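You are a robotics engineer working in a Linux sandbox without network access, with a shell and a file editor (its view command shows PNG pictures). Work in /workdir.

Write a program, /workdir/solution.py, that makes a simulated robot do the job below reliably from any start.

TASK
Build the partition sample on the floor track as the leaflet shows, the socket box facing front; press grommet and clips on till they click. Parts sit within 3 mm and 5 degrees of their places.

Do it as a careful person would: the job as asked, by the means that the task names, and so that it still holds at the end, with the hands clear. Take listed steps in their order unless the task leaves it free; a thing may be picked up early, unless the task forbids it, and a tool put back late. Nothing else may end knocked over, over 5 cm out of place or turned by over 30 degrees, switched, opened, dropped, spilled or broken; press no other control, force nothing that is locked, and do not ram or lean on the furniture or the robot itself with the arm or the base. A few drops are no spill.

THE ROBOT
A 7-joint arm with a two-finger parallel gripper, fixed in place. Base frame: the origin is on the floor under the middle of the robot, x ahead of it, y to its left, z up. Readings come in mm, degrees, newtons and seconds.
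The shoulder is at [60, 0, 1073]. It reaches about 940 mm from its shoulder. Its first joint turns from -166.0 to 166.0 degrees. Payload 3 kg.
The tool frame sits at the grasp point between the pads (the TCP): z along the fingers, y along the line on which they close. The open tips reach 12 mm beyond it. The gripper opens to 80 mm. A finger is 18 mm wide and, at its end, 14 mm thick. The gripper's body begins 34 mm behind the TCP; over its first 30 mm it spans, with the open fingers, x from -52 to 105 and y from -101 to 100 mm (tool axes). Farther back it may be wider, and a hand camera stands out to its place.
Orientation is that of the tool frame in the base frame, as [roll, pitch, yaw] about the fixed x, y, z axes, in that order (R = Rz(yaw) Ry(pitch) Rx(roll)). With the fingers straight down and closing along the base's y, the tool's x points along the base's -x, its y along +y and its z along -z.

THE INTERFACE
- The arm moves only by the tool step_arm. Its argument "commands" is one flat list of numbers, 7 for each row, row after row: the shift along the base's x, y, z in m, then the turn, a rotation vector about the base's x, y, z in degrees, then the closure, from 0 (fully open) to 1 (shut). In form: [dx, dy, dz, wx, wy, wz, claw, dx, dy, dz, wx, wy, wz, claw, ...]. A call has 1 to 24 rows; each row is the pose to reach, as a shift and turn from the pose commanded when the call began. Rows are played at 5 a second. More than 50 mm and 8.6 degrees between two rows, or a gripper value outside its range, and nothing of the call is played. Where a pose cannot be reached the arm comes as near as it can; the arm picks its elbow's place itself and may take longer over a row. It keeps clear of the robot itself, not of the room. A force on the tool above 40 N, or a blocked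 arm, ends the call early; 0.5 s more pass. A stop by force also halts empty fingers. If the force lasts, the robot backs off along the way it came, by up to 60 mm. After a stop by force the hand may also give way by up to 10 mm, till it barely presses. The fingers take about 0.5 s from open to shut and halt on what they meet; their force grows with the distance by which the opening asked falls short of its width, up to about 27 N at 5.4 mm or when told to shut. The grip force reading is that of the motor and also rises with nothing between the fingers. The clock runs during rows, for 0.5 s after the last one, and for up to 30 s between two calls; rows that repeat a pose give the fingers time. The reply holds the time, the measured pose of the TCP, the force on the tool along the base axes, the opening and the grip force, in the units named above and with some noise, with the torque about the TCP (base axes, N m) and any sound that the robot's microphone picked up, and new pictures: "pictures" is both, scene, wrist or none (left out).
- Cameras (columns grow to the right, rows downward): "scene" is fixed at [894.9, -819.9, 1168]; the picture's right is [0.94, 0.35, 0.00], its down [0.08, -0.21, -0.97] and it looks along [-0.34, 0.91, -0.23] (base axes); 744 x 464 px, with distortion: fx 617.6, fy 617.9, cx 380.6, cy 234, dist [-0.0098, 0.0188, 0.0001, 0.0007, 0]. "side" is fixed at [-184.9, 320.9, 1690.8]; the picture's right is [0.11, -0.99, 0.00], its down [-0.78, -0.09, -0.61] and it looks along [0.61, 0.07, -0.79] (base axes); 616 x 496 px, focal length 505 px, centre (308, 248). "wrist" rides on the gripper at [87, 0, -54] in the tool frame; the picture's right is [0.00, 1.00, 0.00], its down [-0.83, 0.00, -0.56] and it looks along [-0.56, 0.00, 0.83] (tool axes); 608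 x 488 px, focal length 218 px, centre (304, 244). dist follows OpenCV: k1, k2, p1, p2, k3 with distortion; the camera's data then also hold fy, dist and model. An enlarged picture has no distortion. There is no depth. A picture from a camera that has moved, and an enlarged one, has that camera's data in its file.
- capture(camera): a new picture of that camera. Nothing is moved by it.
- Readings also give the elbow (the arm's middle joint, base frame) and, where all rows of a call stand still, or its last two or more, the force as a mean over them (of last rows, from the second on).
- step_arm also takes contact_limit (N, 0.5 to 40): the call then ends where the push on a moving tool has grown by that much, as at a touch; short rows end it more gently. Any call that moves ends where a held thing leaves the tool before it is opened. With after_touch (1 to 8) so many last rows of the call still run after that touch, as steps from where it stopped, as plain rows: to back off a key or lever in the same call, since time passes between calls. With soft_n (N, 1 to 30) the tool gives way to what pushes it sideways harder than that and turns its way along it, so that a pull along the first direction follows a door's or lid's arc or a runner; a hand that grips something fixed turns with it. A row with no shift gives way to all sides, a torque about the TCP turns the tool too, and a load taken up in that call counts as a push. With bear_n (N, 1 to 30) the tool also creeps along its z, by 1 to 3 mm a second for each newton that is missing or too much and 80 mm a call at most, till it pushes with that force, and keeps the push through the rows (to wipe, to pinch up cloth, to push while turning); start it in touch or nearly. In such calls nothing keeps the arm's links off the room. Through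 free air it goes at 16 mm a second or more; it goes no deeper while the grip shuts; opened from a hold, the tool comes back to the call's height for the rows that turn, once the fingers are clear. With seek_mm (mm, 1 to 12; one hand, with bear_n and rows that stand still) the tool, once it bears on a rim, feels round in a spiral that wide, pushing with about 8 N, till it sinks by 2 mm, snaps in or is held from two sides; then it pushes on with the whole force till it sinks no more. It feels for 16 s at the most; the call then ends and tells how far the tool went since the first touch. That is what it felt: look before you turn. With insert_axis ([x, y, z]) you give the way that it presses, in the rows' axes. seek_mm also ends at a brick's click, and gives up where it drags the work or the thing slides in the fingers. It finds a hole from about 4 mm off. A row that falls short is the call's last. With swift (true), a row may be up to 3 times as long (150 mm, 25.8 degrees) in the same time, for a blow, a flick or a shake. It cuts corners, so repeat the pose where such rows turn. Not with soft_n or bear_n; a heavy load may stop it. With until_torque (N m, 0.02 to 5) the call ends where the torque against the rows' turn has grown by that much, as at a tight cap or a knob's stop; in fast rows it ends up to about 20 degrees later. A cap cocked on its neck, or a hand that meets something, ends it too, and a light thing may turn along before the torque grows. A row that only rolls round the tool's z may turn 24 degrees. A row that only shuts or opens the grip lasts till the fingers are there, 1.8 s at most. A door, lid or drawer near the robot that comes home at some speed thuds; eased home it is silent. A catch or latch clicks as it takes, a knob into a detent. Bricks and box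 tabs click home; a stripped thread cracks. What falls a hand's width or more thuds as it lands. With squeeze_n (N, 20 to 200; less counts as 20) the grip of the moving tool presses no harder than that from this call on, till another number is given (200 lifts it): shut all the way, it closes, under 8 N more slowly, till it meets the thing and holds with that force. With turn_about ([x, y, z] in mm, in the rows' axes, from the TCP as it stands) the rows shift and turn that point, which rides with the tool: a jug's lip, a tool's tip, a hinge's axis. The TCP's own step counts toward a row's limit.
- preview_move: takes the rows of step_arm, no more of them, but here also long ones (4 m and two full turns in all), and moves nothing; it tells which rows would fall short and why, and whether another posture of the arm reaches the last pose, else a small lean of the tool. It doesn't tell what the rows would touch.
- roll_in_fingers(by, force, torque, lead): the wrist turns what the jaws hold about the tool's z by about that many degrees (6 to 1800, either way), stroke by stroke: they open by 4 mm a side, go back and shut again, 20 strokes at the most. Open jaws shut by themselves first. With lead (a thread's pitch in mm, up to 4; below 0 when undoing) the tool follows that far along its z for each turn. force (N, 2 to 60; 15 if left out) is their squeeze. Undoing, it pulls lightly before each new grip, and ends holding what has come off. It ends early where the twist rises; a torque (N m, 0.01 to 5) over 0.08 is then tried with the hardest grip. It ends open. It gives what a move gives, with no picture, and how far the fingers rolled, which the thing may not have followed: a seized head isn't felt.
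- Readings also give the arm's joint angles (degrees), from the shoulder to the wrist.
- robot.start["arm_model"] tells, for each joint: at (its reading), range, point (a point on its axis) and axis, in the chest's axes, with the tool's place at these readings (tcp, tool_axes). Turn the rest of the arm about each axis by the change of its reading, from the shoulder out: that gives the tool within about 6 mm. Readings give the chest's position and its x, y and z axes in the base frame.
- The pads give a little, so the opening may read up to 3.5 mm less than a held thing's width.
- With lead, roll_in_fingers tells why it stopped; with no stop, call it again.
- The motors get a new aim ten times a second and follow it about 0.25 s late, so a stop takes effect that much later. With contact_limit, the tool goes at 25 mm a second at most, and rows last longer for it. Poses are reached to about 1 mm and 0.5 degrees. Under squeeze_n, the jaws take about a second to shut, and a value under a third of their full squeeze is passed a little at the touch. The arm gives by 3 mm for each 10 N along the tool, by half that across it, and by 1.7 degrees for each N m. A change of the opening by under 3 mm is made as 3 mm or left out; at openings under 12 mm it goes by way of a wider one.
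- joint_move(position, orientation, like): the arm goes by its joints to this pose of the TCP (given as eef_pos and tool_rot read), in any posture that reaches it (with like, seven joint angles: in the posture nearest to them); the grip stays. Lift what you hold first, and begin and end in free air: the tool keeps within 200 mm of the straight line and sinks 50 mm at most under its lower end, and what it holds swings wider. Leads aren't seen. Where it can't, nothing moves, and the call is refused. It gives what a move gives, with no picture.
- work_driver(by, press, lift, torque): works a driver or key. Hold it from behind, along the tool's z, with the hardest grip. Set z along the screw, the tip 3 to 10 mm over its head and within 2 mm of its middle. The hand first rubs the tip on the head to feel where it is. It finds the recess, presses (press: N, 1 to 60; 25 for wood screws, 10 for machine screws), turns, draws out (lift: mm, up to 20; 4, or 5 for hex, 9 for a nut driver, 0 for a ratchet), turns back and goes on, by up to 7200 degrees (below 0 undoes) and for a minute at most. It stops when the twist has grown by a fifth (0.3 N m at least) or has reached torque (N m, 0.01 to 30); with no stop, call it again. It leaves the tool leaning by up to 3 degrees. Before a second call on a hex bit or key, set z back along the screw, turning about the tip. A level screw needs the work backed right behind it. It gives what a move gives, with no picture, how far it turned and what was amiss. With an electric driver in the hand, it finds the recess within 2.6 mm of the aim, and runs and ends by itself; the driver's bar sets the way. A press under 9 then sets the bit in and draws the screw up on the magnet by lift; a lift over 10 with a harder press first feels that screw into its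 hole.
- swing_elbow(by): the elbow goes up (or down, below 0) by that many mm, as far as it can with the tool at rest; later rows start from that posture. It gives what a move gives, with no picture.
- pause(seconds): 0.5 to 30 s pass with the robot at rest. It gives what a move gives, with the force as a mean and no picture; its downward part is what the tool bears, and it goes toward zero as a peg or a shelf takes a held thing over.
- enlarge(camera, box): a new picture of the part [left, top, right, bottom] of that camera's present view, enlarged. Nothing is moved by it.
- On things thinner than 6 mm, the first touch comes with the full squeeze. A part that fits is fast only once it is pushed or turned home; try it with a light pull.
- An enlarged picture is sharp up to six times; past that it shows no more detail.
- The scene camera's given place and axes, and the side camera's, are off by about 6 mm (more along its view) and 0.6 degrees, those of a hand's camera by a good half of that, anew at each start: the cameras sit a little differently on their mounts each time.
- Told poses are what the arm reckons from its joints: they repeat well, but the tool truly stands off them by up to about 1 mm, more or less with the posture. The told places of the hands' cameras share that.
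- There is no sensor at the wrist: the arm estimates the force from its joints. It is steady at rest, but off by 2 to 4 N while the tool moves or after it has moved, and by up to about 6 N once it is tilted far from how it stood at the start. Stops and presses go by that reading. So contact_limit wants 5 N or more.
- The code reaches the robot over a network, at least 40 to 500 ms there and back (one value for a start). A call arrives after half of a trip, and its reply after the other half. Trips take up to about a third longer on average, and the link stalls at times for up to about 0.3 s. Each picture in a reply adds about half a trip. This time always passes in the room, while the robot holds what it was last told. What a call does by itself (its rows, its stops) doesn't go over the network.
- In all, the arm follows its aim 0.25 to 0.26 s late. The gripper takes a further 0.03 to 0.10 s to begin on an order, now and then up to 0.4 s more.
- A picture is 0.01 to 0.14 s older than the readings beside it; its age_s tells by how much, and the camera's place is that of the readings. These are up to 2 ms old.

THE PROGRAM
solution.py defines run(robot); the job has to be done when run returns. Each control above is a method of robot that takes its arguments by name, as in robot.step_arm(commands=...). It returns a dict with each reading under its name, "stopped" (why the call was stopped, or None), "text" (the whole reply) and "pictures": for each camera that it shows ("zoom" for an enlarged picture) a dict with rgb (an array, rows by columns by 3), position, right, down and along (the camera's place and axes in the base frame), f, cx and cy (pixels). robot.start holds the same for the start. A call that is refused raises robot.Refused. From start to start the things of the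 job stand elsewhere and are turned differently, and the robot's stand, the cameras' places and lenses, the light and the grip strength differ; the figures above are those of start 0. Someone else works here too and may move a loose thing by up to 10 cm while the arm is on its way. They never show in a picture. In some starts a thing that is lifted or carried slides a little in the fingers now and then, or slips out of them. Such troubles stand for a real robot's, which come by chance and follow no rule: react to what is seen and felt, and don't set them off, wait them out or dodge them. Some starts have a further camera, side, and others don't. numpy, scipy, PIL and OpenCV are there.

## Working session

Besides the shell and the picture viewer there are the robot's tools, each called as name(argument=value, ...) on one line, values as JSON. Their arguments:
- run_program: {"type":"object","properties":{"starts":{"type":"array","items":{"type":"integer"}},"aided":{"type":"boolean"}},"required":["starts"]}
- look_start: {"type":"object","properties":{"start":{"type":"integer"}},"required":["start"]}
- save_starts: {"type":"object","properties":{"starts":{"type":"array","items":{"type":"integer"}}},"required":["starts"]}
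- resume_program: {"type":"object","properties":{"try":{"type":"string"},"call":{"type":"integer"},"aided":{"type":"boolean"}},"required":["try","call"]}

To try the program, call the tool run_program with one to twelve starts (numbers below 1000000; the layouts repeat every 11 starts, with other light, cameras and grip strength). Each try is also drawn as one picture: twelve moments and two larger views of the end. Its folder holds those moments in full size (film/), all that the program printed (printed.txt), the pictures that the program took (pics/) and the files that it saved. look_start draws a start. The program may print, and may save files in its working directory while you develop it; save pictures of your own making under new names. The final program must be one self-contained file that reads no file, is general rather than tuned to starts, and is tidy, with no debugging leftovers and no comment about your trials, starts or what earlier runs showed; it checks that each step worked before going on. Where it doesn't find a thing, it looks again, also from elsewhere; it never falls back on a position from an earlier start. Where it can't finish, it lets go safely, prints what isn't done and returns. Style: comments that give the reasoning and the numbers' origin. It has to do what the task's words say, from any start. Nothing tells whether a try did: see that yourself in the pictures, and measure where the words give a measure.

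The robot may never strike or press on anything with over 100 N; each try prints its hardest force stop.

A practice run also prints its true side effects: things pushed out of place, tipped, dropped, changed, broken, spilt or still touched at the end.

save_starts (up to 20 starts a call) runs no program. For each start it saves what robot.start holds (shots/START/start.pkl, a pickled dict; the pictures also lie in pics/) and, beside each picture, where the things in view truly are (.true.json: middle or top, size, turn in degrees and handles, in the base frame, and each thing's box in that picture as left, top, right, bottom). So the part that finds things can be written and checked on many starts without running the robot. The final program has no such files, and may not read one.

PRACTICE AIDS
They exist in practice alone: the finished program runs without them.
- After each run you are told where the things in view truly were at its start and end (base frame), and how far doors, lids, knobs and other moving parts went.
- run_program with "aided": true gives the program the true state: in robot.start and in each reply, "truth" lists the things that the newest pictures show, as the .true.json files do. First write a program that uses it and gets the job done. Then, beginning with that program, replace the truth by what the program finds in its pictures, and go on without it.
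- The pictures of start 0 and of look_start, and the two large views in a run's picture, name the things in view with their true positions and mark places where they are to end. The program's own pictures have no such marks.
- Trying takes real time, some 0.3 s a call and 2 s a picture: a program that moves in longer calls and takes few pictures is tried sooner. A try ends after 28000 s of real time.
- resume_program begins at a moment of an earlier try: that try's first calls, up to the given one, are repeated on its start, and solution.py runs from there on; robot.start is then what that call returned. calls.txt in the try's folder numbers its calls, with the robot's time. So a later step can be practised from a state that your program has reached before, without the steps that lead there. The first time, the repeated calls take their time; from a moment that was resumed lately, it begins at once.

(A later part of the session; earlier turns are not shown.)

```bash
cd /workdir && python3 final.py && cat src/a_head.py src/b_shape.py src/d_view.py
```

```text
unused: ['run']
2507 lines; 0 over 120; leftovers: []
"""Builds the partition sample as its leaflet shows.

The hand camera is the only eye. The floor track, which has many straight edges, calibrates it; all
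other things are found by laying their shapes over its pictures. For each step of the leaflet a grasp
is chosen that suits both the part's present pose and its place; a part that lies the wrong way is set
down and taken anew. Parts are lowered by sight and feel, measured once they are in, and grommet and
clips are pressed till a click is heard. After any trouble the job looks again and goes on from there.
"""
import collections
import contextlib
import functools
import itertools

import cv2
import numpy as np
from scipy import ndimage
from scipy.spatial import ConvexHull
from scipy.spatial.transform import Rotation

# ---------------------------------------------------------------------------
# Poses: 4 x 4 matrices, millimetres and degrees.
# ---------------------------------------------------------------------------


def shift(x=0.0, y=0.0, z=0.0):
    T = np.eye(4)
    T[:3, 3] = x, y, z
    return T


def turn(axis, angle):
    T = np.eye(4)
    T[:3, :3] = Rotation.from_euler(axis, angle, degrees=True).as_matrix()
    return T


def twist(six):
    """The pose of a shift and a rotation vector (radians)."""
    T = shift(*six[:3])
    T[:3, :3] = Rotation.from_rotvec(six[3:6]).as_matrix()
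    return T


def untwist(T):
    return np.r_[T[:3, 3], Rotation.from_matrix(T[:3, :3]).as_rotvec()]


def inv(T):
    out = np.eye(4)
    out[:3, :3] = T[:3, :3].T
    out[:3, 3] = -T[:3, :3].T @ T[:3, 3]
    return out


def moved(pose, axes, move):
    """A pose after a move given in other axes. It is squared up, as rounding errors would multiply."""
    return twist(untwist(pose @ axes @ move @ inv(axes)))


def apply(T, points):
    return np.asarray(points, float) @ T[:3, :3].T + T[:3, 3]


def apart(A, B):
    """Distance and angle between two poses."""
    six = untwist(inv(A) @ B)
    return np.linalg.norm(six[:3]), np.degrees(np.linalg.norm(six[3:]))


def between(A, B, share):
    """The pose that share of the straight way from A to B."""
    T = A @ twist(np.r_[0, 0, 0, untwist(inv(A) @ B)[3:] * share])
    T[:3, 3] = A[:3, 3] + (B[:3, 3] - A[:3, 3]) * share
    return T


def straight(start, end, step):
    """Poses that lead straight to end, step mm and as many degrees (6 at the most) apart; none if it is there."""
    way, angle = apart(start, end)
    n = int(np.ceil(max(way / step, angle / min(6, step)) - 1e-3))
    return [between(start, end, (i + 1) / n) for i in range(n)]


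def heading(vector):
    return np.degrees(np.arctan2(vector[1], vector[0]))


def unit(v):
    return v / (np.linalg.norm(v, axis=-1, keepdims=True) + 1e-12)


# ---------------------------------------------------------------------------
# Shapes: convex solids (for hiding and for collisions) and the edges that a
# camera can see on them.
# ---------------------------------------------------------------------------


def block(xs, ys, zs):
    return np.array(list(itertools.product(xs, ys, zs)), float)


def drum(radius, zs, x=0.0, y=0.0):
    a = np.radians(np.arange(0, 360, 22.5))
    return np.array([(x + radius * c, y + radius * s, z)
                     for z in zs for c, s in zip(np.cos(a), np.sin(a))])


def both(value):
    return -value, value


def path(points, closed=False):
    """The straight edges that join these points in turn."""
    points = list(points)
    return list(zip(points, points[1:] + points[:1] if closed else points[1:]))


def frame(xs, ys, z):
    """The four edges of a level rectangle."""
    return path([(xs[0], ys[0], z), (xs[1], ys[0], z), (xs[1], ys[1], z), (xs[0], ys[1], z)], True)


def posts(corners, zs):
    return [((x, y, zs[0]), (x, y, zs[1])) for x, y in corners]


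def cage(xs, ys, zs):
    """The twelve edges of a block."""
    return frame(xs, ys, zs[0]) + frame(xs, ys, zs[1]) + posts(itertools.product(xs, ys), zs)


class Shape:
    """solids: corner lists; lines: pairs of ends; rings: (x, y, z, radius), level;
    tubes: (x, y, radius, low, high), upright, of which only the outline shows."""

    def __init__(self, solids, lines=(), rings=(), tubes=(), spacing=3.0, trim=1.5):
        self.solids, self.tubes, self.spacing = solids, tubes, spacing
        self.faces = [np.unique(ConvexHull(s).equations.round(6), axis=0) for s in solids]
        self.corners = np.vstack(solids)
        self.low, self.high = self.corners.min(0), self.corners.max(0)
        self.middle = (self.low + self.high) / 2
        self.radius = np.linalg.norm(self.corners - self.middle, axis=1).max()
        # Points well inside, at which its colour is read.
        self.inner = np.vstack([share * s + (1 - share) * s.mean(0) for s in solids for share in (0.4, 0.8)])
        marks = [np.zeros((0, 7))]
        for a, b in np.array(lines, float):
            length = np.linalg.norm(b - a)
            n = max(1, int((length - 2 * trim) / spacing))
            at = trim + (np.arange(n) + 0.5) / n * (length - 2 * trim)
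            marks.append(np.c_[a + np.outer(at, unit(b - a)), np.tile(unit(b - a), (n, 1)), np.full(n, len(marks))])
        for x, y, z, r in rings:
            a = np.linspace(0, 2 * np.pi, max(12, int(4 * np.pi * r / spacing)), endpoint=False)
            marks.append(np.c_[x + r * np.cos(a), y + r * np.sin(a), z + 0 * a,
                               -np.sin(a), np.cos(a), 0 * a, np.full(len(a), len(marks))])
        self.marks = np.vstack(marks)

    def hull(self):
        return Shape([self.corners])

    def core(self):
        return Shape([self.middle + 0.8 * (self.corners - self.middle)])

    def skeleton(self):
        """Points along the solids' edges: two convex bodies can only meet at one of these."""
        points = []
        for solid in self.solids:
            hull = ConvexHull(solid)
            for face, corners in enumerate(hull.simplices):
                for k, other in enumerate(hull.neighbors[face]):
                    if other > face and hull.equations[face, :3] @ hull.equations[other, :3] < 0.999:
                        a, b = solid[np.delete(corners, k)]
                        length = np.linalg.norm(b - a)
                        points.append(np.linspace(a, b, 2 + int(length / max(4, length / 24))))
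        return np.unique(np.vstack(points).round(2), axis=0)

    def edges(self, eye):
        """Points on the edges and their directions, for an eye at this place in the shape's frame."""
        marks = [self.marks]
        for x, y, r, low, high in self.tubes:
            far = np.hypot(eye[0] - x, eye[1] - y)
            z = np.arange(low + 1, high - 0.9, self.spacing / 2)
            for a in both(np.arccos(r / far)) if far > 1.5 * r else ():
                a += np.arctan2(eye[1] - y, eye[0] - x)
                marks.append(np.c_[np.tile([x + r * np.cos(a), y + r * np.sin(a)], (len(z), 1)), z,
                                   np.tile([0, 0, 1, 0], (len(z), 1))])
        marks = np.vstack(marks)
        return marks[:, :3], marks[:, 3:6], marks[:, 6]

    def cut(self, eye, points, grow):
        """Where each ray from the eye (0) through a point (1) first meets the shape; inf if never."""
        rays = points - eye
        first = np.full(len(points), np.inf)
        for faces in self.faces:
            start = faces[:, :3] @ eye + faces[:, 3] - grow
            slope = rays @ faces[:, :3].T
            at = -start / np.where(np.abs(slope) < 1e-9, 1e-9, slope)
            enter = np.where(slope < -1e-9, at, 0).max(1)
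            leave = np.where(slope >= -1e-9, at, np.inf).min(1)
            first = np.where(enter < leave, np.minimum(first, enter), first)
        return first

    def faces_eye(self, eye, points):
        """Which of the shape's own points show. The edges of a face that is seen at under
        2 degrees (0.5 mm in 15) don't count: they run into the outline and would be matched with it."""
        seen = self.cut(eye, points, -0.12) >= 1
        seen[seen] = (1 - self.cut(eye, points[seen], 0.5)) * np.linalg.norm(points[seen] - eye, axis=1) < 15
        return seen

    def stray(self, one, other):
        """How far the farthest corner moves between two poses."""
        return np.linalg.norm(apply(one - other, self.corners), axis=1).max()

    def gap(self, points):
        """How far each point lies outside the shape (a little low near corners)."""
        return np.min([(points @ f[:, :3].T + f[:, 3]).max(1) for f in self.faces], axis=0)


class Thing:
    """A shape at a pose in the base frame, or in the tool's frame while it is held."""

    def __init__(self, shape, pose, held=False):
        self.shape, self.pose, self.held = shape, pose, held

    def pose_in(self, view):
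        return view.tool @ self.pose if self.held else self.pose

    @property
    def middle(self):
        return apply(self.pose, self.shape.middle)


def clearance(things, others, enough=30.0):
    """The smallest gap between two sets of things, enough at the most; it is negative
    where they overlap, and not worked out any further below -4."""
    least = enough
    for a, b in itertools.product(things, others):
        if least < -4:
            break
        if np.linalg.norm(a.middle - b.middle) > a.shape.radius + b.shape.radius + least:
            continue
        for one, two in ((a, b), (b, a)):
            points = apply(inv(two.pose) @ one.pose, one.shape.skeleton)
            points = points[((points > two.shape.low - least) & (points < two.shape.high + least)).all(1)]
            if len(points):
                least = min(least, two.shape.gap(points).min())
    return least


def lowest(things):
    return min(apply(t.pose, t.shape.corners)[:, 2].min() for t in things)


# The hand in the tool's frame: the data sheet's figures, rounded outward.
PALM = Shape([
    np.vstack([block(both(21), both(102), [-34]), block(both(32), both(102), [-108])]),
    block((-53, -25), both(18), (-84, -42)),
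    block((-46, 46), (-90, 46), (-260, -108)),
    block((-20, 45), (40, 105), (-125, -75))])
CAMERA = Shape([block((74, 113), both(22), (-88, -48)),
                np.vstack([block([28], both(8), (-103, -87)), block([80], both(8), (-84, -68))])])


@functools.lru_cache(maxsize=None)
def fingers(width):
    solids = []
    for side in both(1):
        def ys(inner, outer):
            return side * (width / 2 + inner), side * (width / 2 + outer)
        solids += [block(both(9), ys(0, 14), (-6, 12)),
                   np.vstack([block(both(9), ys(5, 14), [-6]), block(both(10.5), ys(11, 25), [-23])]),
                   block(both(10.5), ys(10, 25), (-34, -23))]
    return Shape(solids)


def hand_at(tool, width):
    return [Thing(shape, tool) for shape in (fingers(round(width)), PALM, CAMERA)]


# ---------------------------------------------------------------------------
# Seeing: a shape's edges are laid over the pictures and moved till they match.
# ---------------------------------------------------------------------------


def camera_of(picture):
    pose = shift(*picture['position'])
    axes = np.array([picture[k] for k in ('right', 'down', 'along')]).T
    pose[:3, :3] = Rotation.from_matrix(axes).as_matrix()
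    return pose


class Mount:
    """How the hand camera truly sits against its told pose: a shift and a rotation vector."""

    def __init__(self):
        self.six = np.zeros(6)
        self.spread = np.r_[[4.0] * 3, [np.radians(0.4)] * 3]     # from the data sheet
        self.tint = np.zeros(3)         # the bench's colour in its pictures


class View:
    """One picture by the hand camera, with the tool's pose and the opening at that time."""

    def __init__(self, picture, mount, tool, width):
        self.rgb = np.ascontiguousarray(picture['rgb'])
        self.f, self.centre = picture['f'], np.array([picture['cx'], picture['cy']])
        self.told = camera_of(picture)
        self.mount, self.tool, self.width = mount, tool, width
        self.nudge = np.zeros(3)        # how far the arm truly stood off its reckoning
        self.hand = hand_at(tool, width)[:2]

    def image(self):
        """The logarithm makes an edge in shadow count like one in the light."""
        return np.log(self.rgb.astype(np.float32) + 25)

    def grain(self):
        """The picture's noise, as the typical slope left after smoothing."""
        slope = np.diff(cv2.GaussianBlur(self.image, (0, 0), 1.2), axis=1)
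        return float(np.median(np.linalg.norm(slope, axis=2)))

    @property
    def camera(self):
        return shift(*self.nudge) @ self.told @ twist(self.mount.six)

    def project(self, points):
        """Pixel places (0, 0 is the middle of the first pixel) and depths."""
        local = apply(inv(self.camera), points)
        depth = local[..., 2]
        return self.centre - 0.5 + self.f * local[..., :2] / np.maximum(depth, 1e-3)[..., None], depth

    def inside(self, pixels, margin=2):
        rows, columns = self.rgb.shape[:2]
        return ((pixels >= margin) & (pixels <= (columns - 1 - margin, rows - 1 - margin))).all(-1)

    def shows(self, points, things):
        """Which of these points are in the picture and hidden neither by things nor by the hand."""
        pixels, depth = self.project(points)
        seen = (depth > 20) & self.inside(pixels, 4)
        seen[seen] = ~self.hidden(points[seen], things, -0.3)
        seen[seen] = ~self.hidden(points[seen], self.hand, 1.5)
        return seen

    def hidden(self, points, things, grow):
        """Which points have one of these things between them and the camera."""
        eye = self.camera[:3, 3]
        out = np.zeros(len(points), bool)
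        rays = unit(points - eye)
        for thing in things if len(points) else ():
            pose = thing.pose_in(self)
            to = apply(pose, thing.shape.middle) - eye
            near = (np.linalg.norm(np.cross(rays, to), axis=1) < thing.shape.radius + abs(grow)) & ~out
            if near.any():
                back = inv(pose)
                out[near] = thing.shape.cut(apply(back, eye), apply(back, points[near]), grow) < 1
        return out


def read(image, pixels):
    """The picture's values at these places (rows by columns by 2), interpolated."""
    pixels = pixels.astype(np.float32)
    return cv2.remap(image, pixels[..., 0], pixels[..., 1], cv2.INTER_LINEAR, borderMode=cv2.BORDER_REPLICATE)


class Trace:
    """The picture's edges that lie within reach (mm) of a thing's own edges, looked for across them."""

    def __init__(self, thing, view, others, reach):
        self.thing, self.view = thing, view
        pose = thing.pose_in(view)
        eye = apply(inv(pose), view.camera[:3, 3])
        local, along, line = thing.shape.edges(eye)
        points = apply(pose, local)
        pixels, depth = view.project(points)
        tangent = view.project(apply(pose, local + along))[0] - pixels
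        scale = view.f / np.maximum(depth, 1)
        # An edge that points at the camera has no direction in the picture.
        keep = np.linalg.norm(tangent, axis=1) > 0.2 * scale
        keep[keep] = view.shows(points[keep], [])
        keep[keep] = thing.shape.faces_eye(eye, local[keep])
        self.offered = int(keep.sum())
        keep[keep] = ~view.hidden(points[keep], [o for o in others if o is not thing], -0.3)
        self.local, self.line, self.pixels, self.scale = local[keep], line[keep], pixels[keep], scale[keep]
        self.count = int(keep.sum())
        if not self.count:
            return
        tangent = unit(tangent[keep])
        self.normal = tangent[:, ::-1] * (-1, 1)
        half = int(np.clip(reach * np.median(self.scale), 2, 80)) + 3
        across = np.arange(-half, half + 1.0)
        profile = np.mean([read(view.image, (self.pixels + step * tangent)[:, None]
                                + across[:, None] * self.normal[:, None]) for step in range(-3, 4)], axis=0)
        # The logarithm tells an edge's strength, but would put its place too far on the dark side.
        strength, slope = (np.linalg.norm(ndimage.gaussian_filter1d(values, 0.9, axis=1, order=1), axis=2)
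                           for values in (profile, np.exp(profile)))
        left, mid, right = slope[:, :-2], slope[:, 1:-1], slope[:, 2:]
        floor = max(0.008, 2.2 * view.grain)
        strength = strength[:, 1:-1] * ((mid > left) & (mid >= right) & (strength[:, 1:-1] > floor))
        place = across[1:-1] + 0.5 * (left - right) / np.minimum(left - 2 * mid + right, -1e-9)
        best = np.argsort(-strength, axis=1)[:, :4 + half // 8]
        strength = np.take_along_axis(strength, best, 1)
        self.offsets = np.take_along_axis(place, best, 1)
        self.trust = strength ** 2 / (strength ** 2 + (2 * floor) ** 2)

    def match(self, slack):
        """For each point: the miss (mm) to the likeliest edge, its weight, and the point in the camera's frame."""
        view = self.view
        seen = apply(inv(view.camera) @ self.thing.pose_in(view), self.local)
        pixels = view.centre - 0.5 + view.f * seen[:, :2] / seen[:, 2:]
        misses = (self.offsets - ((pixels - self.pixels) * self.normal).sum(1)[:, None]) / self.scale[:, None]
        slack = np.maximum(slack, 0.8 / self.scale)[:, None]
        weights = self.trust * np.exp(-0.5 * np.minimum((misses / slack) ** 2, 60))
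        best = weights.argmax(1)[:, None]
        return np.take_along_axis(misses, best, 1)[:, 0], np.take_along_axis(weights, best, 1)[:, 0], seen

    def slopes(self, seen):
        """How a shift of each point, in the camera's frame, moves it across its edge."""
        return np.c_[self.normal, -(self.normal * seen[:, :2]).sum(1) / seen[:, 2]]


Agreement = collections.namedtuple('Agreement', 'share count offered')


def agreement(thing, views, others=(), slack=0.5):
    """The share of a thing's visible edges that the pictures bear out, how many points
    were judged, and how many would have been without the others in the way."""
    traces = [Trace(thing, view, others, 2 * slack) for view in views]
    count = sum(t.count for t in traces)
    share = float(sum(t.match(slack)[1].sum() for t in traces if t.count)) / max(count, 1)
    return Agreement(share, count, sum(t.offered for t in traces))


def search(thing, axes, moves, views, others=(), reach=15.0, slack=0.8):
    """Tries many moves of a thing at once (poses in axes) and makes the best, or among equals the shortest."""
    score = -0.002 * np.linalg.norm(moves[:, :3, 3], axis=1)
    for view in views:
        trace = Trace(thing, view, others, reach)
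        some = np.arange(0, trace.count, 1 + trace.count // 150)
        if not trace.count:
            continue
        poses = inv(view.camera) @ thing.pose_in(view) @ axes @ moves @ inv(axes)
        seen = trace.local[some] @ poses[:, :3, :3].transpose(0, 2, 1) + poses[:, None, :3, 3]
        pixels = view.centre - 0.5 + view.f * seen[..., :2] / np.maximum(seen[..., 2:], 1)
        across = ((pixels - trace.pixels[some]) * trace.normal[some]).sum(-1)
        misses = (trace.offsets[some] - across[..., None]) / trace.scale[some, None] / slack
        score += (trace.trust[some] / (1 + misses ** 2)).max(-1).mean(-1)
    thing.pose = moved(thing.pose, axes, moves[np.argmax(score)])


def fit(jobs, views, others=(), slacks=(2.0, 1.0, 0.5, 0.25), mount=None, wobble=0.0):
    """Moves things till their edges lie on those in the pictures.

    jobs: (thing, frame, spread): the thing may shift along and turn about the axes of frame
    (given in the thing's own), by about spread (three mm, three degrees).
    With mount, the camera's seat is fitted too; wobble (mm) lets each view stand off its told place."""
    spread = [np.r_[s[:3], np.radians(s[3:])] for _, _, s in jobs]
    spread = np.concatenate(spread + [mount.spread if mount else np.zeros(6), np.full(3 * len(views), wobble)])
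    stiffness = 1 / np.maximum(spread, 1e-7) ** 2
    state = np.zeros(len(spread))
    seat = 6 * len(jobs)
    if mount:
        state[seat:seat + 6] = mount.six
    if wobble:
        state[seat + 6:] = np.concatenate([v.nudge for v in views])
    for slack in slacks:
        traces = [(j, k, Trace(job[0], v, others, 2.5 * slack))
                  for j, job in enumerate(jobs) for k, v in enumerate(views)]
        for _ in range(4):
            if wobble:       # a view that stands far off was matched wrongly and must not drag the others
                stiffness[seat + 6:] = 1 / (wobble ** 2 + np.repeat([v.nudge @ v.nudge / 3 for v in views], 3))
            normal, pull = np.diag(stiffness), -stiffness * state
            for j, k, trace in traces:
                if not trace.count:
                    continue
                thing, axes, _ = jobs[j]
                miss, weight, seen = trace.match(slack)
                slope = trace.slopes(seen)
                camera = trace.view.camera
                own = slope @ (inv(camera) @ thing.pose_in(trace.view) @ axes)[:3, :3]
                rows = np.c_[own, np.cross(apply(inv(axes), trace.local), own),
                             -slope, -np.cross(seen, slope), -(slope @ camera[:3, :3].T) * (not thing.held)]
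                index = np.r_[6 * j + np.arange(6), seat + np.arange(6), seat + 6 + 3 * k + np.arange(3)]
                # Neighbouring points share their errors: about 15 mm of edge make one measurement.
                weight = weight * thing.shape.spacing / 15 / np.maximum(0.5 * slack, 0.4 / trace.scale) ** 2
                normal[np.ix_(index, index)] += rows.T @ (rows * weight[:, None])
                pull[index] += rows.T @ (weight * miss)
            step = np.linalg.solve(normal, pull)
            state += step
            for j, (thing, axes, _) in enumerate(jobs):
                thing.pose = moved(thing.pose, axes, twist(step[6 * j:6 * j + 6]))
            if mount:
                mount.six = state[seat:seat + 6].copy()
            for k, view in enumerate(views if wobble else ()):
                view.nudge = state[seat + 6 + 3 * k:][:3].copy()
```

```bash
cd /workdir && cat src/i_handle.py
```

```text
# ---------------------------------------------------------------------------
# Taking a part, setting it down, putting it in and pressing it home.
# ---------------------------------------------------------------------------

# A part can slide between the pads, along the tool's x and z, and swing about the line between them.
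SLIDES = block(np.arange(-9, 9.1, 1.5), np.arange(-6, 15.1, 1.5), np.arange(-21, 21.1, 1.5))
SLIDE_MOVES = np.array([shift(x, 0, z) @ turn('y', angle) for x, z, angle in SLIDES])
# Where to aim (mm) at each try to get a part in. The closest fits leave 0.6 mm a side.
DITHER = (0, 0), (0, 0), (0.9, 0), (-0.9, 0), (0, 0.9), (0, -0.9), (1.9, 0), (-1.9, 0), (0, 1.9), (0, -1.9)
# The task allows 3 mm and 5 degrees; the rest is left for errors of measuring.
NEAR_ENOUGH = 2.2, 3.5


class Handler(Planner):

    def __init__(self, robot):
        super().__init__(robot)
        self.hold = None         # the plan by which the held part was taken
        self.grip_width = 0.0
        self.origins = []        # where it can go back to
        self.slots = []          # the poses from which boards have been taken out of the rack
        self.aim = None          # the tool pose that the work at hand leads to
        self.clicked = set()     # the names of the places whose parts have clicked home

    def in_room(self, part):
        return Thing(part.shape, self.arm.pose @ part.pose) if part.held else part

    def in_sample(self, part):
        return (np.abs(apply(inv(self.home), part.middle)[:2]) < BASE.shape.high[:2]).all()

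    def goals(self, place):
        return self.home @ shift(z=place.loose) @ place.pose @ np.array(place.kind.twins)

    def still_photo(self, *things, margin=8.0):
        self.arm.rest()
        return self.arm.photo(outline(*map(self.in_room, things), margin=margin))

    def feel_height(self, views):
        """The pictures leave a doubt of 2 mm about how far the fingertips lie ahead of the camera.
        A light touch on a block of the floor track (20 mm high) settles it."""
        arm = self.arm
        tools = np.array([self.home @ shift(x, 0, 20 + 12) @ pointing_down(yaw)
                          for x in both(55.5) for yaw in range(0, 360, 30)])
        number = self.best_tool(shift(z=5) @ tools, np.zeros(len(tools)), 0, 0, 25, self.things(), 4)[1]
        if number is None:
            return
        self.travel(shift(z=30) @ tools[number])
        touched = arm.feel(shift(z=6) @ tools[number]) and not arm.feel(shift(z=-8) @ tools[number], 1)
        error = arm.pose[2, 3] - tools[number, 2, 3]
        trace('felt', touched, error, self.home[2, 3] + error, arm.force)  # DEV
        arm.line(shift(z=30) @ tools[number], 10)
        if touched and abs(error) < 4:
            calibrate(self.base, views, self.things(), arm.mount, self.home[2, 3] + error)
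            self.home, self.bench = self.base.pose, self.floor()[2, 3]
            for thing in self.things([self.base]):
                thing.pose = shift(z=error) @ thing.pose

    def confirm(self, part, view):
        """Measures a part anew where it stood; one that isn't there any more is lost."""
        others = self.things()
        was = part.pose  # DEV
        fit([(part, level_axes(part), (2, 2, 0.5, 0.7, 0.7, 2))], [view], others)
        trace('confirm', part.kind.name, six(inv(was) @ part.pose), agreement(part, [view], others), '%.2f' % worth(part, [view], others), view.number)  # DEV
        seen = agreement(part, [view], others, 0.7)
        if seen.count > 25 and seen.share < DOUBTFUL or has_slid(part, [view], others):
            self.lose(part)
            raise Trouble('the %s is not where it was' % part.kind.name)

    def take(self, part, plan):
        """Looks from above, looks again from close by, and only then closes in and grips."""
        arm, name = self.arm, part.kind.name

        def tool(back=0.0):
            return part.pose @ plan.grasp @ shift(z=-back)

        back, self.aim = plan.depth + STAND_OFF, tool()
        arm.grip(plan.width + SPARE)
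        height = max(self.tallest + 20, lowest(self.moving(tool(back))) - self.bench + 40)
        up = self.ascent(tool(back), height, step=5)
        if not up:
            raise Trouble('the %s is out of reach' % name)
        self.travel(up[0][-1])
        view = self.still_photo(part, margin=90)
        if not self.review([view]):
            raise Trouble('something near the %s has been moved' % name)
        self.confirm(part, view)
        correction = shift(*tool(back)[:3, 3] - up[0][0][:3, 3])
        if not arm.follow([correction @ pose for pose in up[0][::-1]], contact_limit=8):
            raise Trouble('the hand met something on its way to the %s' % name)
        self.confirm(part, self.still_photo(part))
        if not (arm.feel(tool(back), 5) and arm.feel(tool(), 3)):
            if not arm.stopped:          # the robot refuses this pose, say because of its own body
                self.shunned.append((self.aim, np.inf))
            arm.line(tool(back), 10)
            raise Trouble('the fingers did not get to the %s' % name)
        arm.settle(tool())
        # The squeeze is at its full 27 N when the opening asked is 5.4 mm short.
        arm.grip(plan.width - 6 if plan.width > 20 else 0)
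        trace('grip', name, plan.width, arm.width, arm.squeeze, arm.force, 'off', six(inv(tool()) @ arm.pose))  # DEV
        if not max(1, plan.width - 4.5) < arm.width < plan.width + 2:
            arm.grip(plan.width + SPARE)
            arm.line(tool(back), 10)
            raise Trouble('the fingers did not close on the %s as they should' % name)
        self.origins = [] if self.in_sample(part) else [part.pose @ twin for twin in part.kind.twins]
        self.slots += self.origins if part.kind in BOARDS and self.on_shelf(part) else []
        self.forget(part)
        self.held, self.hold, self.grip_width = part, plan, arm.width
        # The pads centre the part between them; in their plane it stays where it was.
        miss = untwist(inv(tool()) @ arm.pose) * (1, 0, 1, 0, 1, 0)
        part.pose, part.held = inv(plan.grasp @ twist(miss)), True
        if not arm.line(shift(z=35) @ arm.pose, 6):
            raise Trouble('the %s did not come away' % name)
        self.check_hold(self.still_photo(part))

    def holding(self):
        """Empty fingers close on to the opening asked."""
        return self.held is not None and self.arm.width > self.grip_width - 1.5

    def check_hold(self, view):
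        """Measures how the part sits between the fingers, in which it may have slid."""
        part = self.held
        if not self.holding():
            raise Trouble('the %s slipped out of the fingers' % part.kind.name)
        others, pads = self.things(), inv(part.pose) @ shift(z=12 - min(self.hold.depth, 18) / 2)
        options = [Thing(part.shape, part.pose, True) for _ in range(3)]
        search(options[2], pads, SLIDE_MOVES, [view], others)
        # The flat pads let it neither roll nor turn much; a little is left for errors of the camera's seat.
        fit([(options[0], pads, (1.5, 0.8, 1.5, 0.1, 2, 0.7))], [view], others, (1.0, 0.5, 0.25))
        for option in options[1:]:
            fit([(option, pads, (3, 0.8, 3, 0.1, 3, 0.7))], [view], others)
        seen = [agreement(option, [view], others) for option in options]
        ways = [part.shape.stray(option.pose, part.pose) for option in options]
        # A slide has to do better than chance could, and a picture that shows next to nothing proves none.
        scores = [share - 0.8 / np.sqrt(count + 1) * min(1.5, way / 6) for (share, count, _), way in zip(seen, ways)]
        best = np.argmax(scores) if seen[0].count > 20 else 0
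        trace('hold', part.kind.name, six(options[best].pose @ inv(part.pose)), '%.2f %d' % seen[best][:2], view.number, self.arm.width, 'SLID' * int(ways[best] > 4), best, np.round(scores, 2))  # DEV
        part.pose = options[best].pose

    def let_go(self, lies):
        """Opens the fingers, draws them back and rises; the part is expected at lies."""
        arm, part = self.arm, self.held
        self.held, part.held, part.pose = None, False, lies
        arm.grip(max(self.hold.width + LET_GO, 14))      # under 12 mm the fingers overshoot
        arm.line(arm.pose @ shift(z=-self.hold.depth - STAND_OFF), 5)
        arm.line(shift(z=30) @ arm.pose, 15)

    def abandon(self):
        """Lowers the held part till it touches and leaves it there, however it hangs."""
        arm, part = self.arm, self.held
        arm.feel(shift(z=self.bench - lowest(self.moving(arm.pose))) @ arm.pose, limit=6)
        self.let_go(arm.pose @ part.pose)
        self.lose(part)

    def set_down(self, goal, lies):
        """Puts the held part on the bench at goal, from which it settles to lies."""
        arm, part = self.arm, self.held

        def tool(height, aside=(0, 0)):
            """If making up for a slide would take the hand into the bench, the part is set down askew."""
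            for share in np.linspace(0, 1, 6):
                pose = goal @ between(inv(part.pose), self.hold.grasp, share)
                pose = shift(z=lowest([Thing(part.shape, goal)]) - lowest([Thing(part.shape, pose @ part.pose)])) @ pose
                if lowest(hand_at(pose, self.hold.width + LET_GO)) > self.bench + 1:
                    break
            return shift(*goal[:2, :2] @ aside, height) @ pose

        self.aim = tool(0)
        self.travel(tool(35))
        # The rack and the holder leave a millimetre of play.
        for dither in DITHER[1:] if self.on_shelf(Thing(part.shape, goal)) else DITHER[:1]:
            self.check_hold(self.still_photo(part))
            if arm.feel(tool(35, dither)) and arm.feel(tool(6, dither)):
                break
            arm.line(shift(z=tool(35)[2, 3] - arm.pose[2, 3]) @ arm.pose, 8)
        else:
            raise Trouble('the %s met something as it was set down' % part.kind.name)
        arm.feel(tool(-0.3, dither), 1.5)
        trace('set down', six(inv(goal) @ arm.pose @ part.pose), arm.stopped, arm.force)  # DEV
        self.still_photo(part)  # DEV
        self.let_go(lies)
        view = self.still_photo(part, margin=30)
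        seat(part, [view], self.things(), 8)
        trace('lies', six(inv(lies) @ part.pose))  # DEV
        self.confirm(part, view)

    def best_goal(self, goals, entry, costs=0.0):
        """The number of the goal that suits the held part best as it really sits in the fingers, if any does.
        The hand's shape is rounded outward, so a millimetre of overlap is allowed."""
        part, hold = self.held, self.hold
        fields = inv(part.pose), hold.width, hold.depth, part.shape.middle, 1, 0
        grasp = Grasps(*(np.array([field]) for field in fields))
        costs = costs + np.concatenate([self.awkwardness(part.kind, grasp, goal) for goal in goals])
        tools = goals @ inv(part.pose)
        return self.best_tool(tools, costs, hold.width + LET_GO, hold.depth, entry + 30, self.things(), -1)[1]

    def free_slots(self, kind):
        return [slot for slot in self.slots if has_room(Part(kind, slot), self.loose())]

    def park(self):
        """Puts the held part back where it was taken from (a board into its rack), or else on a free spot."""
        kind = self.held.kind
        homes = self.free_slots(kind) if kind in BOARDS else self.origins
        goals = homes + [place @ kind.resting(rest)
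                         for rest in kind.lies for place in self.spots(kind, rest, self.things())]
        number = self.best_goal(np.array(goals), 10, np.arange(len(goals)) >= len(homes)) if goals else None
        if number is None:
            raise Trouble('there is nowhere to put the %s down' % kind.name)
        self.hold = self.hold._replace(grasp=inv(self.held.pose))
        self.set_down(goals[number], goals[number])

    def refit(self, views):
        """The arm's reckoning is off by up to 1 mm, differently in each posture. So the sample
        is measured anew from the posture in which the work is done."""
        own = {name: inv(self.base.pose) @ part.pose for name, part in self.built.items()}
        self.base.pose = self.home
        fit([(self.base, np.eye(4), (0.6, 0.6, 0.4, 0.04, 0.04, 0.1))], views, self.in_view(), (1.0, 0.5, 0.25))
        trace('base', six(inv(self.home) @ self.base.pose), agreement(self.base, views, self.in_view()), [v.number for v in views])  # DEV
        if apart(self.home, self.base.pose)[0] > 1.5:        # little of it shows, and parallel edges were mixed up
            self.base.pose = self.home
        for name, part in self.built.items():
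            part.pose = self.base.pose @ own[name]

    def in_view(self):
        return self.things() + ([self.held] if self.held else [])

    def seen_at(self, part, views):
        """The pose that the views give a part of the sample, which has only its fit's play."""
        copy, others = Thing(part.shape, part.pose), [thing for thing in self.in_view() if thing is not part]
        fit([(copy, np.eye(4), (1, 1, 0.7, 0.7, 0.7, 1))], views, others, (1.5, 1.0, 0.5, 0.25))
        trace('  ', part.kind.name, six(inv(part.pose) @ copy.pose), agreement(copy, views, others))  # DEV
        return copy.pose

    def guidance(self, place, views):
        """How far the parts that guide this one stand off their places where it meets them (x, y).
        With the boards in, the head track's edges can't be told from theirs, so it is left as last seen."""
        mouth = place.pose[:3, 3] + (0, 0, place.entry)
        offsets = []
        for name in place.guides:
            guide, home = self.built[name], PLACE[name].pose
            pose = guide.pose if place.kind is CLIP else self.seen_at(guide, views)
            point = np.clip(apply(inv(home), mouth), guide.shape.low, guide.shape.high)
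            offsets.append(apply(inv(self.base.pose) @ pose, point) - apply(home, point))
        return np.mean(offsets, axis=0)[:2] * place.along if offsets else np.zeros(2)

    def glide(self, goal):
        """A board is heavy and topples easily, so it is carried low if there is room: up to the
        goal's height, across to the line of its slot, and edgewise along that. False if there is none."""
        arm, things = self.arm, self.things() + [STAND]
        way, along = goal[:3, 3] - arm.pose[:3, 3], self.home[:3, 0]
        corners = [arm.pose, shift(z=way[2]) @ arm.pose, shift(*-along * (way @ along)) @ goal, goal]
        poses = [pose for start, end in zip(corners, corners[1:]) for pose in straight(start, end, 15)]
        joints, reached = self.chain.solve(poses, arm.joints, LEEWAY)
        if not reached.all() or self.arm_room(joints, things) < 10:
            return False
        if any(clearance(self.moving(pose), things, 3) < 3 for pose in poses):
            return False
        if not arm.follow(poses, contact_limit=10) and arm.stopped:
            raise Trouble('the arm was stopped on its way')
        return max(apart(arm.pose, goal)) < 4

    def approach(self, place, tool):
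        """Brings the held part over its place. It hides much of that, so the way leads past a look
        from beside it: on the part's own side, or else the robot's. Returns that view in a list."""
        if place.kind in BOARDS and self.glide(tool(place.entry + 24)):
            return []
        side = np.sign(place.pose[1, 3] or apply(inv(self.home), self.chain.shoulder)[1])
        side *= 120 if place.kind is HEAD else 60
        views = []
        if self.chain.solve([tool(place.entry + 30, (0, side))])[1][0]:
            self.travel(tool(place.entry + 30, (0, side)))
            guides = [self.built[name] for name in place.guides]
            views = [self.still_photo(self.base, Thing(place.kind.shape, self.home @ place.pose), *guides)]
            self.refit(views)
        self.travel(tool(place.entry + 30))
        return views

    def put(self, place):
        """Lowers the held part into its place by sight, ready to stop at a touch, and lets go."""
        arm, part = self.arm, self.held
        number = self.best_goal(self.goals(place), place.entry)
        if number is None:
            raise Trouble('the %s has slid too far in the fingers' % part.kind.name)
        # Name the part's axes anew, so that the chosen twin is the place's own pose.
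        twin = part.kind.twins[number]
        part.pose, self.aim = part.pose @ inv(twin), self.goals(place)[number] @ inv(part.pose)
        target = Thing(part.shape, self.home @ place.pose)

        def tool(height, aside=(0, 0)):
            """A board keeps off the frame till it is just over its rail and end stops (22 mm high)."""
            off = np.sign(place.pose[1, 3]) * np.interp(height, (28, 36), (0.3, 5))
            return self.base.pose @ shift(aside[0], aside[1] + off, height) @ place.pose @ inv(part.pose)

        beside = self.approach(place, tool)
        clicks = arm.clicks
        for dither in DITHER:
            arm.line(tool(place.entry + 12), 8)
            view = self.still_photo(part, target, margin=20)
            self.check_hold(view)
            self.refit(beside + [view])
            if self.lower(place, tool, self.guidance(place, beside + [view]) + dither):
                break
            if not arm.line(shift(z=tool(place.entry + 12)[2, 3] - arm.pose[2, 3]) @ arm.pose, 8):
                raise Trouble('the %s is jammed' % place.name)
        else:
            raise Trouble('the %s does not go in' % place.name)
        self.let_go(arm.pose @ part.pose if place.clicks else self.base.pose @ place.pose)
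        self.built[place.name] = part
        if arm.clicks > clicks:
            self.clicked.add(place.name)
        self.measure(place.name)

    def lower(self, place, tool, aim):
        """One try to get the held part in, slowest at the mouth; True if it is deep enough to be let go."""
        arm, part = self.arm, self.held
        mouth = place.entry
        below = np.r_[np.arange(mouth + 2.5, mouth - 4, -1.5), np.arange(mouth - 4, 0, -4.5)]
        below = np.r_[below[below > place.loose + 4], place.loose + np.array([4, 2.5, 1, -0.3, -1.2])]
        above, below = ([tool(height, aim) for height in heights] for heights in ((mouth + 8, mouth + 4), below))
        if arm.follow(above, contact_limit=8):
            arm.settle(above[-1])
            arm.follow(below, contact_limit=8)
        trace('down', place.name, 'aim', aim, 'height %.1f' % ((inv(self.base.pose) @ arm.pose @ part.pose)[2, 3] - place.pose[2, 3]), arm.stopped, arm.force, arm.torque, arm.width, arm.clicks)  # DEV
        # A long part that catches at one end swings in the fingers before the arm feels anything.
        self.check_hold(self.still_photo(part))
        corners = part.shape.corners
        heights = (apply(inv(self.base.pose) @ arm.pose @ part.pose, corners) - apply(place.pose, corners))[:, 2]
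        trace('heights', heights.min(), heights.mean(), heights.max())  # DEV
        return heights.mean() < place.loose + 3 and heights.max() < place.loose + 4.5

    def press(self, name, step, most):
        """Presses on a part's top with both fingertips, side by side across the sample. Each step (mm)
        adds about 2.5 N for each mm; it ends at a click, at most newtons, or at the robot's own stop."""
        arm, part = self.arm, self.built[name]
        top = apply(part.pose, (0, 0, part.shape.high[2]))
        opening = max(0, np.ptp(part.shape.corners[:, 1]) - 20)
        yaws = heading(self.home[:3, 0]) + np.array([0, 180])
        tools = np.array([shift(*top) @ shift(z=12) @ pointing_down(yaw) for yaw in yaws])
        number = self.best_tool(shift(z=3) @ tools, np.zeros(2), opening, 0, 25, self.things([part]))[1]
        if number is None:
            raise Trouble('there is no room to press the %s' % name)
        arm.grip(opening)
        self.travel(shift(z=25) @ tools[number])
        arm.settle(shift(z=3) @ tools[number])
        clicks, idle = arm.clicks, arm.rest()[2]
        for _ in range(int(40 / step)):
            moved = arm.follow([shift(z=-step) @ arm.pose])
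            trace('press', name, 'over home %.2f' % (arm.pose[2, 3] - 12 - apply(self.base.pose @ PLACE[name].pose, (0, 0, part.shape.high[2]))[2]), arm.force, arm.stopped, arm.clicks)  # DEV
            if not moved or arm.clicks > clicks or arm.force[2] - idle > most:
                break
        if arm.clicks > clicks:
            self.clicked.add(name)
        part.pose = self.base.pose @ PLACE[name].pose
        arm.line(shift(z=55) @ tools[number], 10)
        self.measure(name)

    def measure(self, name):
        """Sees how a part sits from where the hand has risen, and in case of doubt from two more sides.
        A board is seen edge-on from there, which always leaves doubt."""
        part = self.built[name]
        start, views = part.pose, [self.still_photo(part, margin=40)]
        self.refit(views)
        part.pose = self.seen_at(part, views)
        seen = agreement(part, views, self.things(), 0.7)
        if self.sits(name) and seen.share > SURE and part.kind not in BOARDS:
            return
        views += self.look(part.middle, outline(part, margin=40), [(60, -15, 280), (-60, -15, 280)])
        self.refit(views)
        part.pose = start
        if not locate(part, views, self.things()):
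            self.lose(part)
            raise Trouble('the %s did not stay in its place' % name)
        trace('MEASURED', name, *self.offset(name), agreement(part, views, self.things()), [v.number for v in views])  # DEV

    def offset(self, name):
        """How far a part of the sample is from its place: its shift, and its turn. It can't sit too low. A board's
        lean counts little, as the clips draw it in; a foot that has missed its slot is over 20 mm off."""
        part, home = self.built[name], self.base.pose @ PLACE[name].pose
        way = apply(inv(home) @ part.pose, part.shape.middle) - part.shape.middle
        return np.r_[way[0], way[1] / (4 if part.kind in BOARDS else 1), max(way[2], 0)], apart(home, part.pose)[1]

    def sits(self, name):
        way, angle = self.offset(name)
        return np.linalg.norm(way) < NEAR_ENOUGH[0] and angle < NEAR_ENOUGH[1]
```

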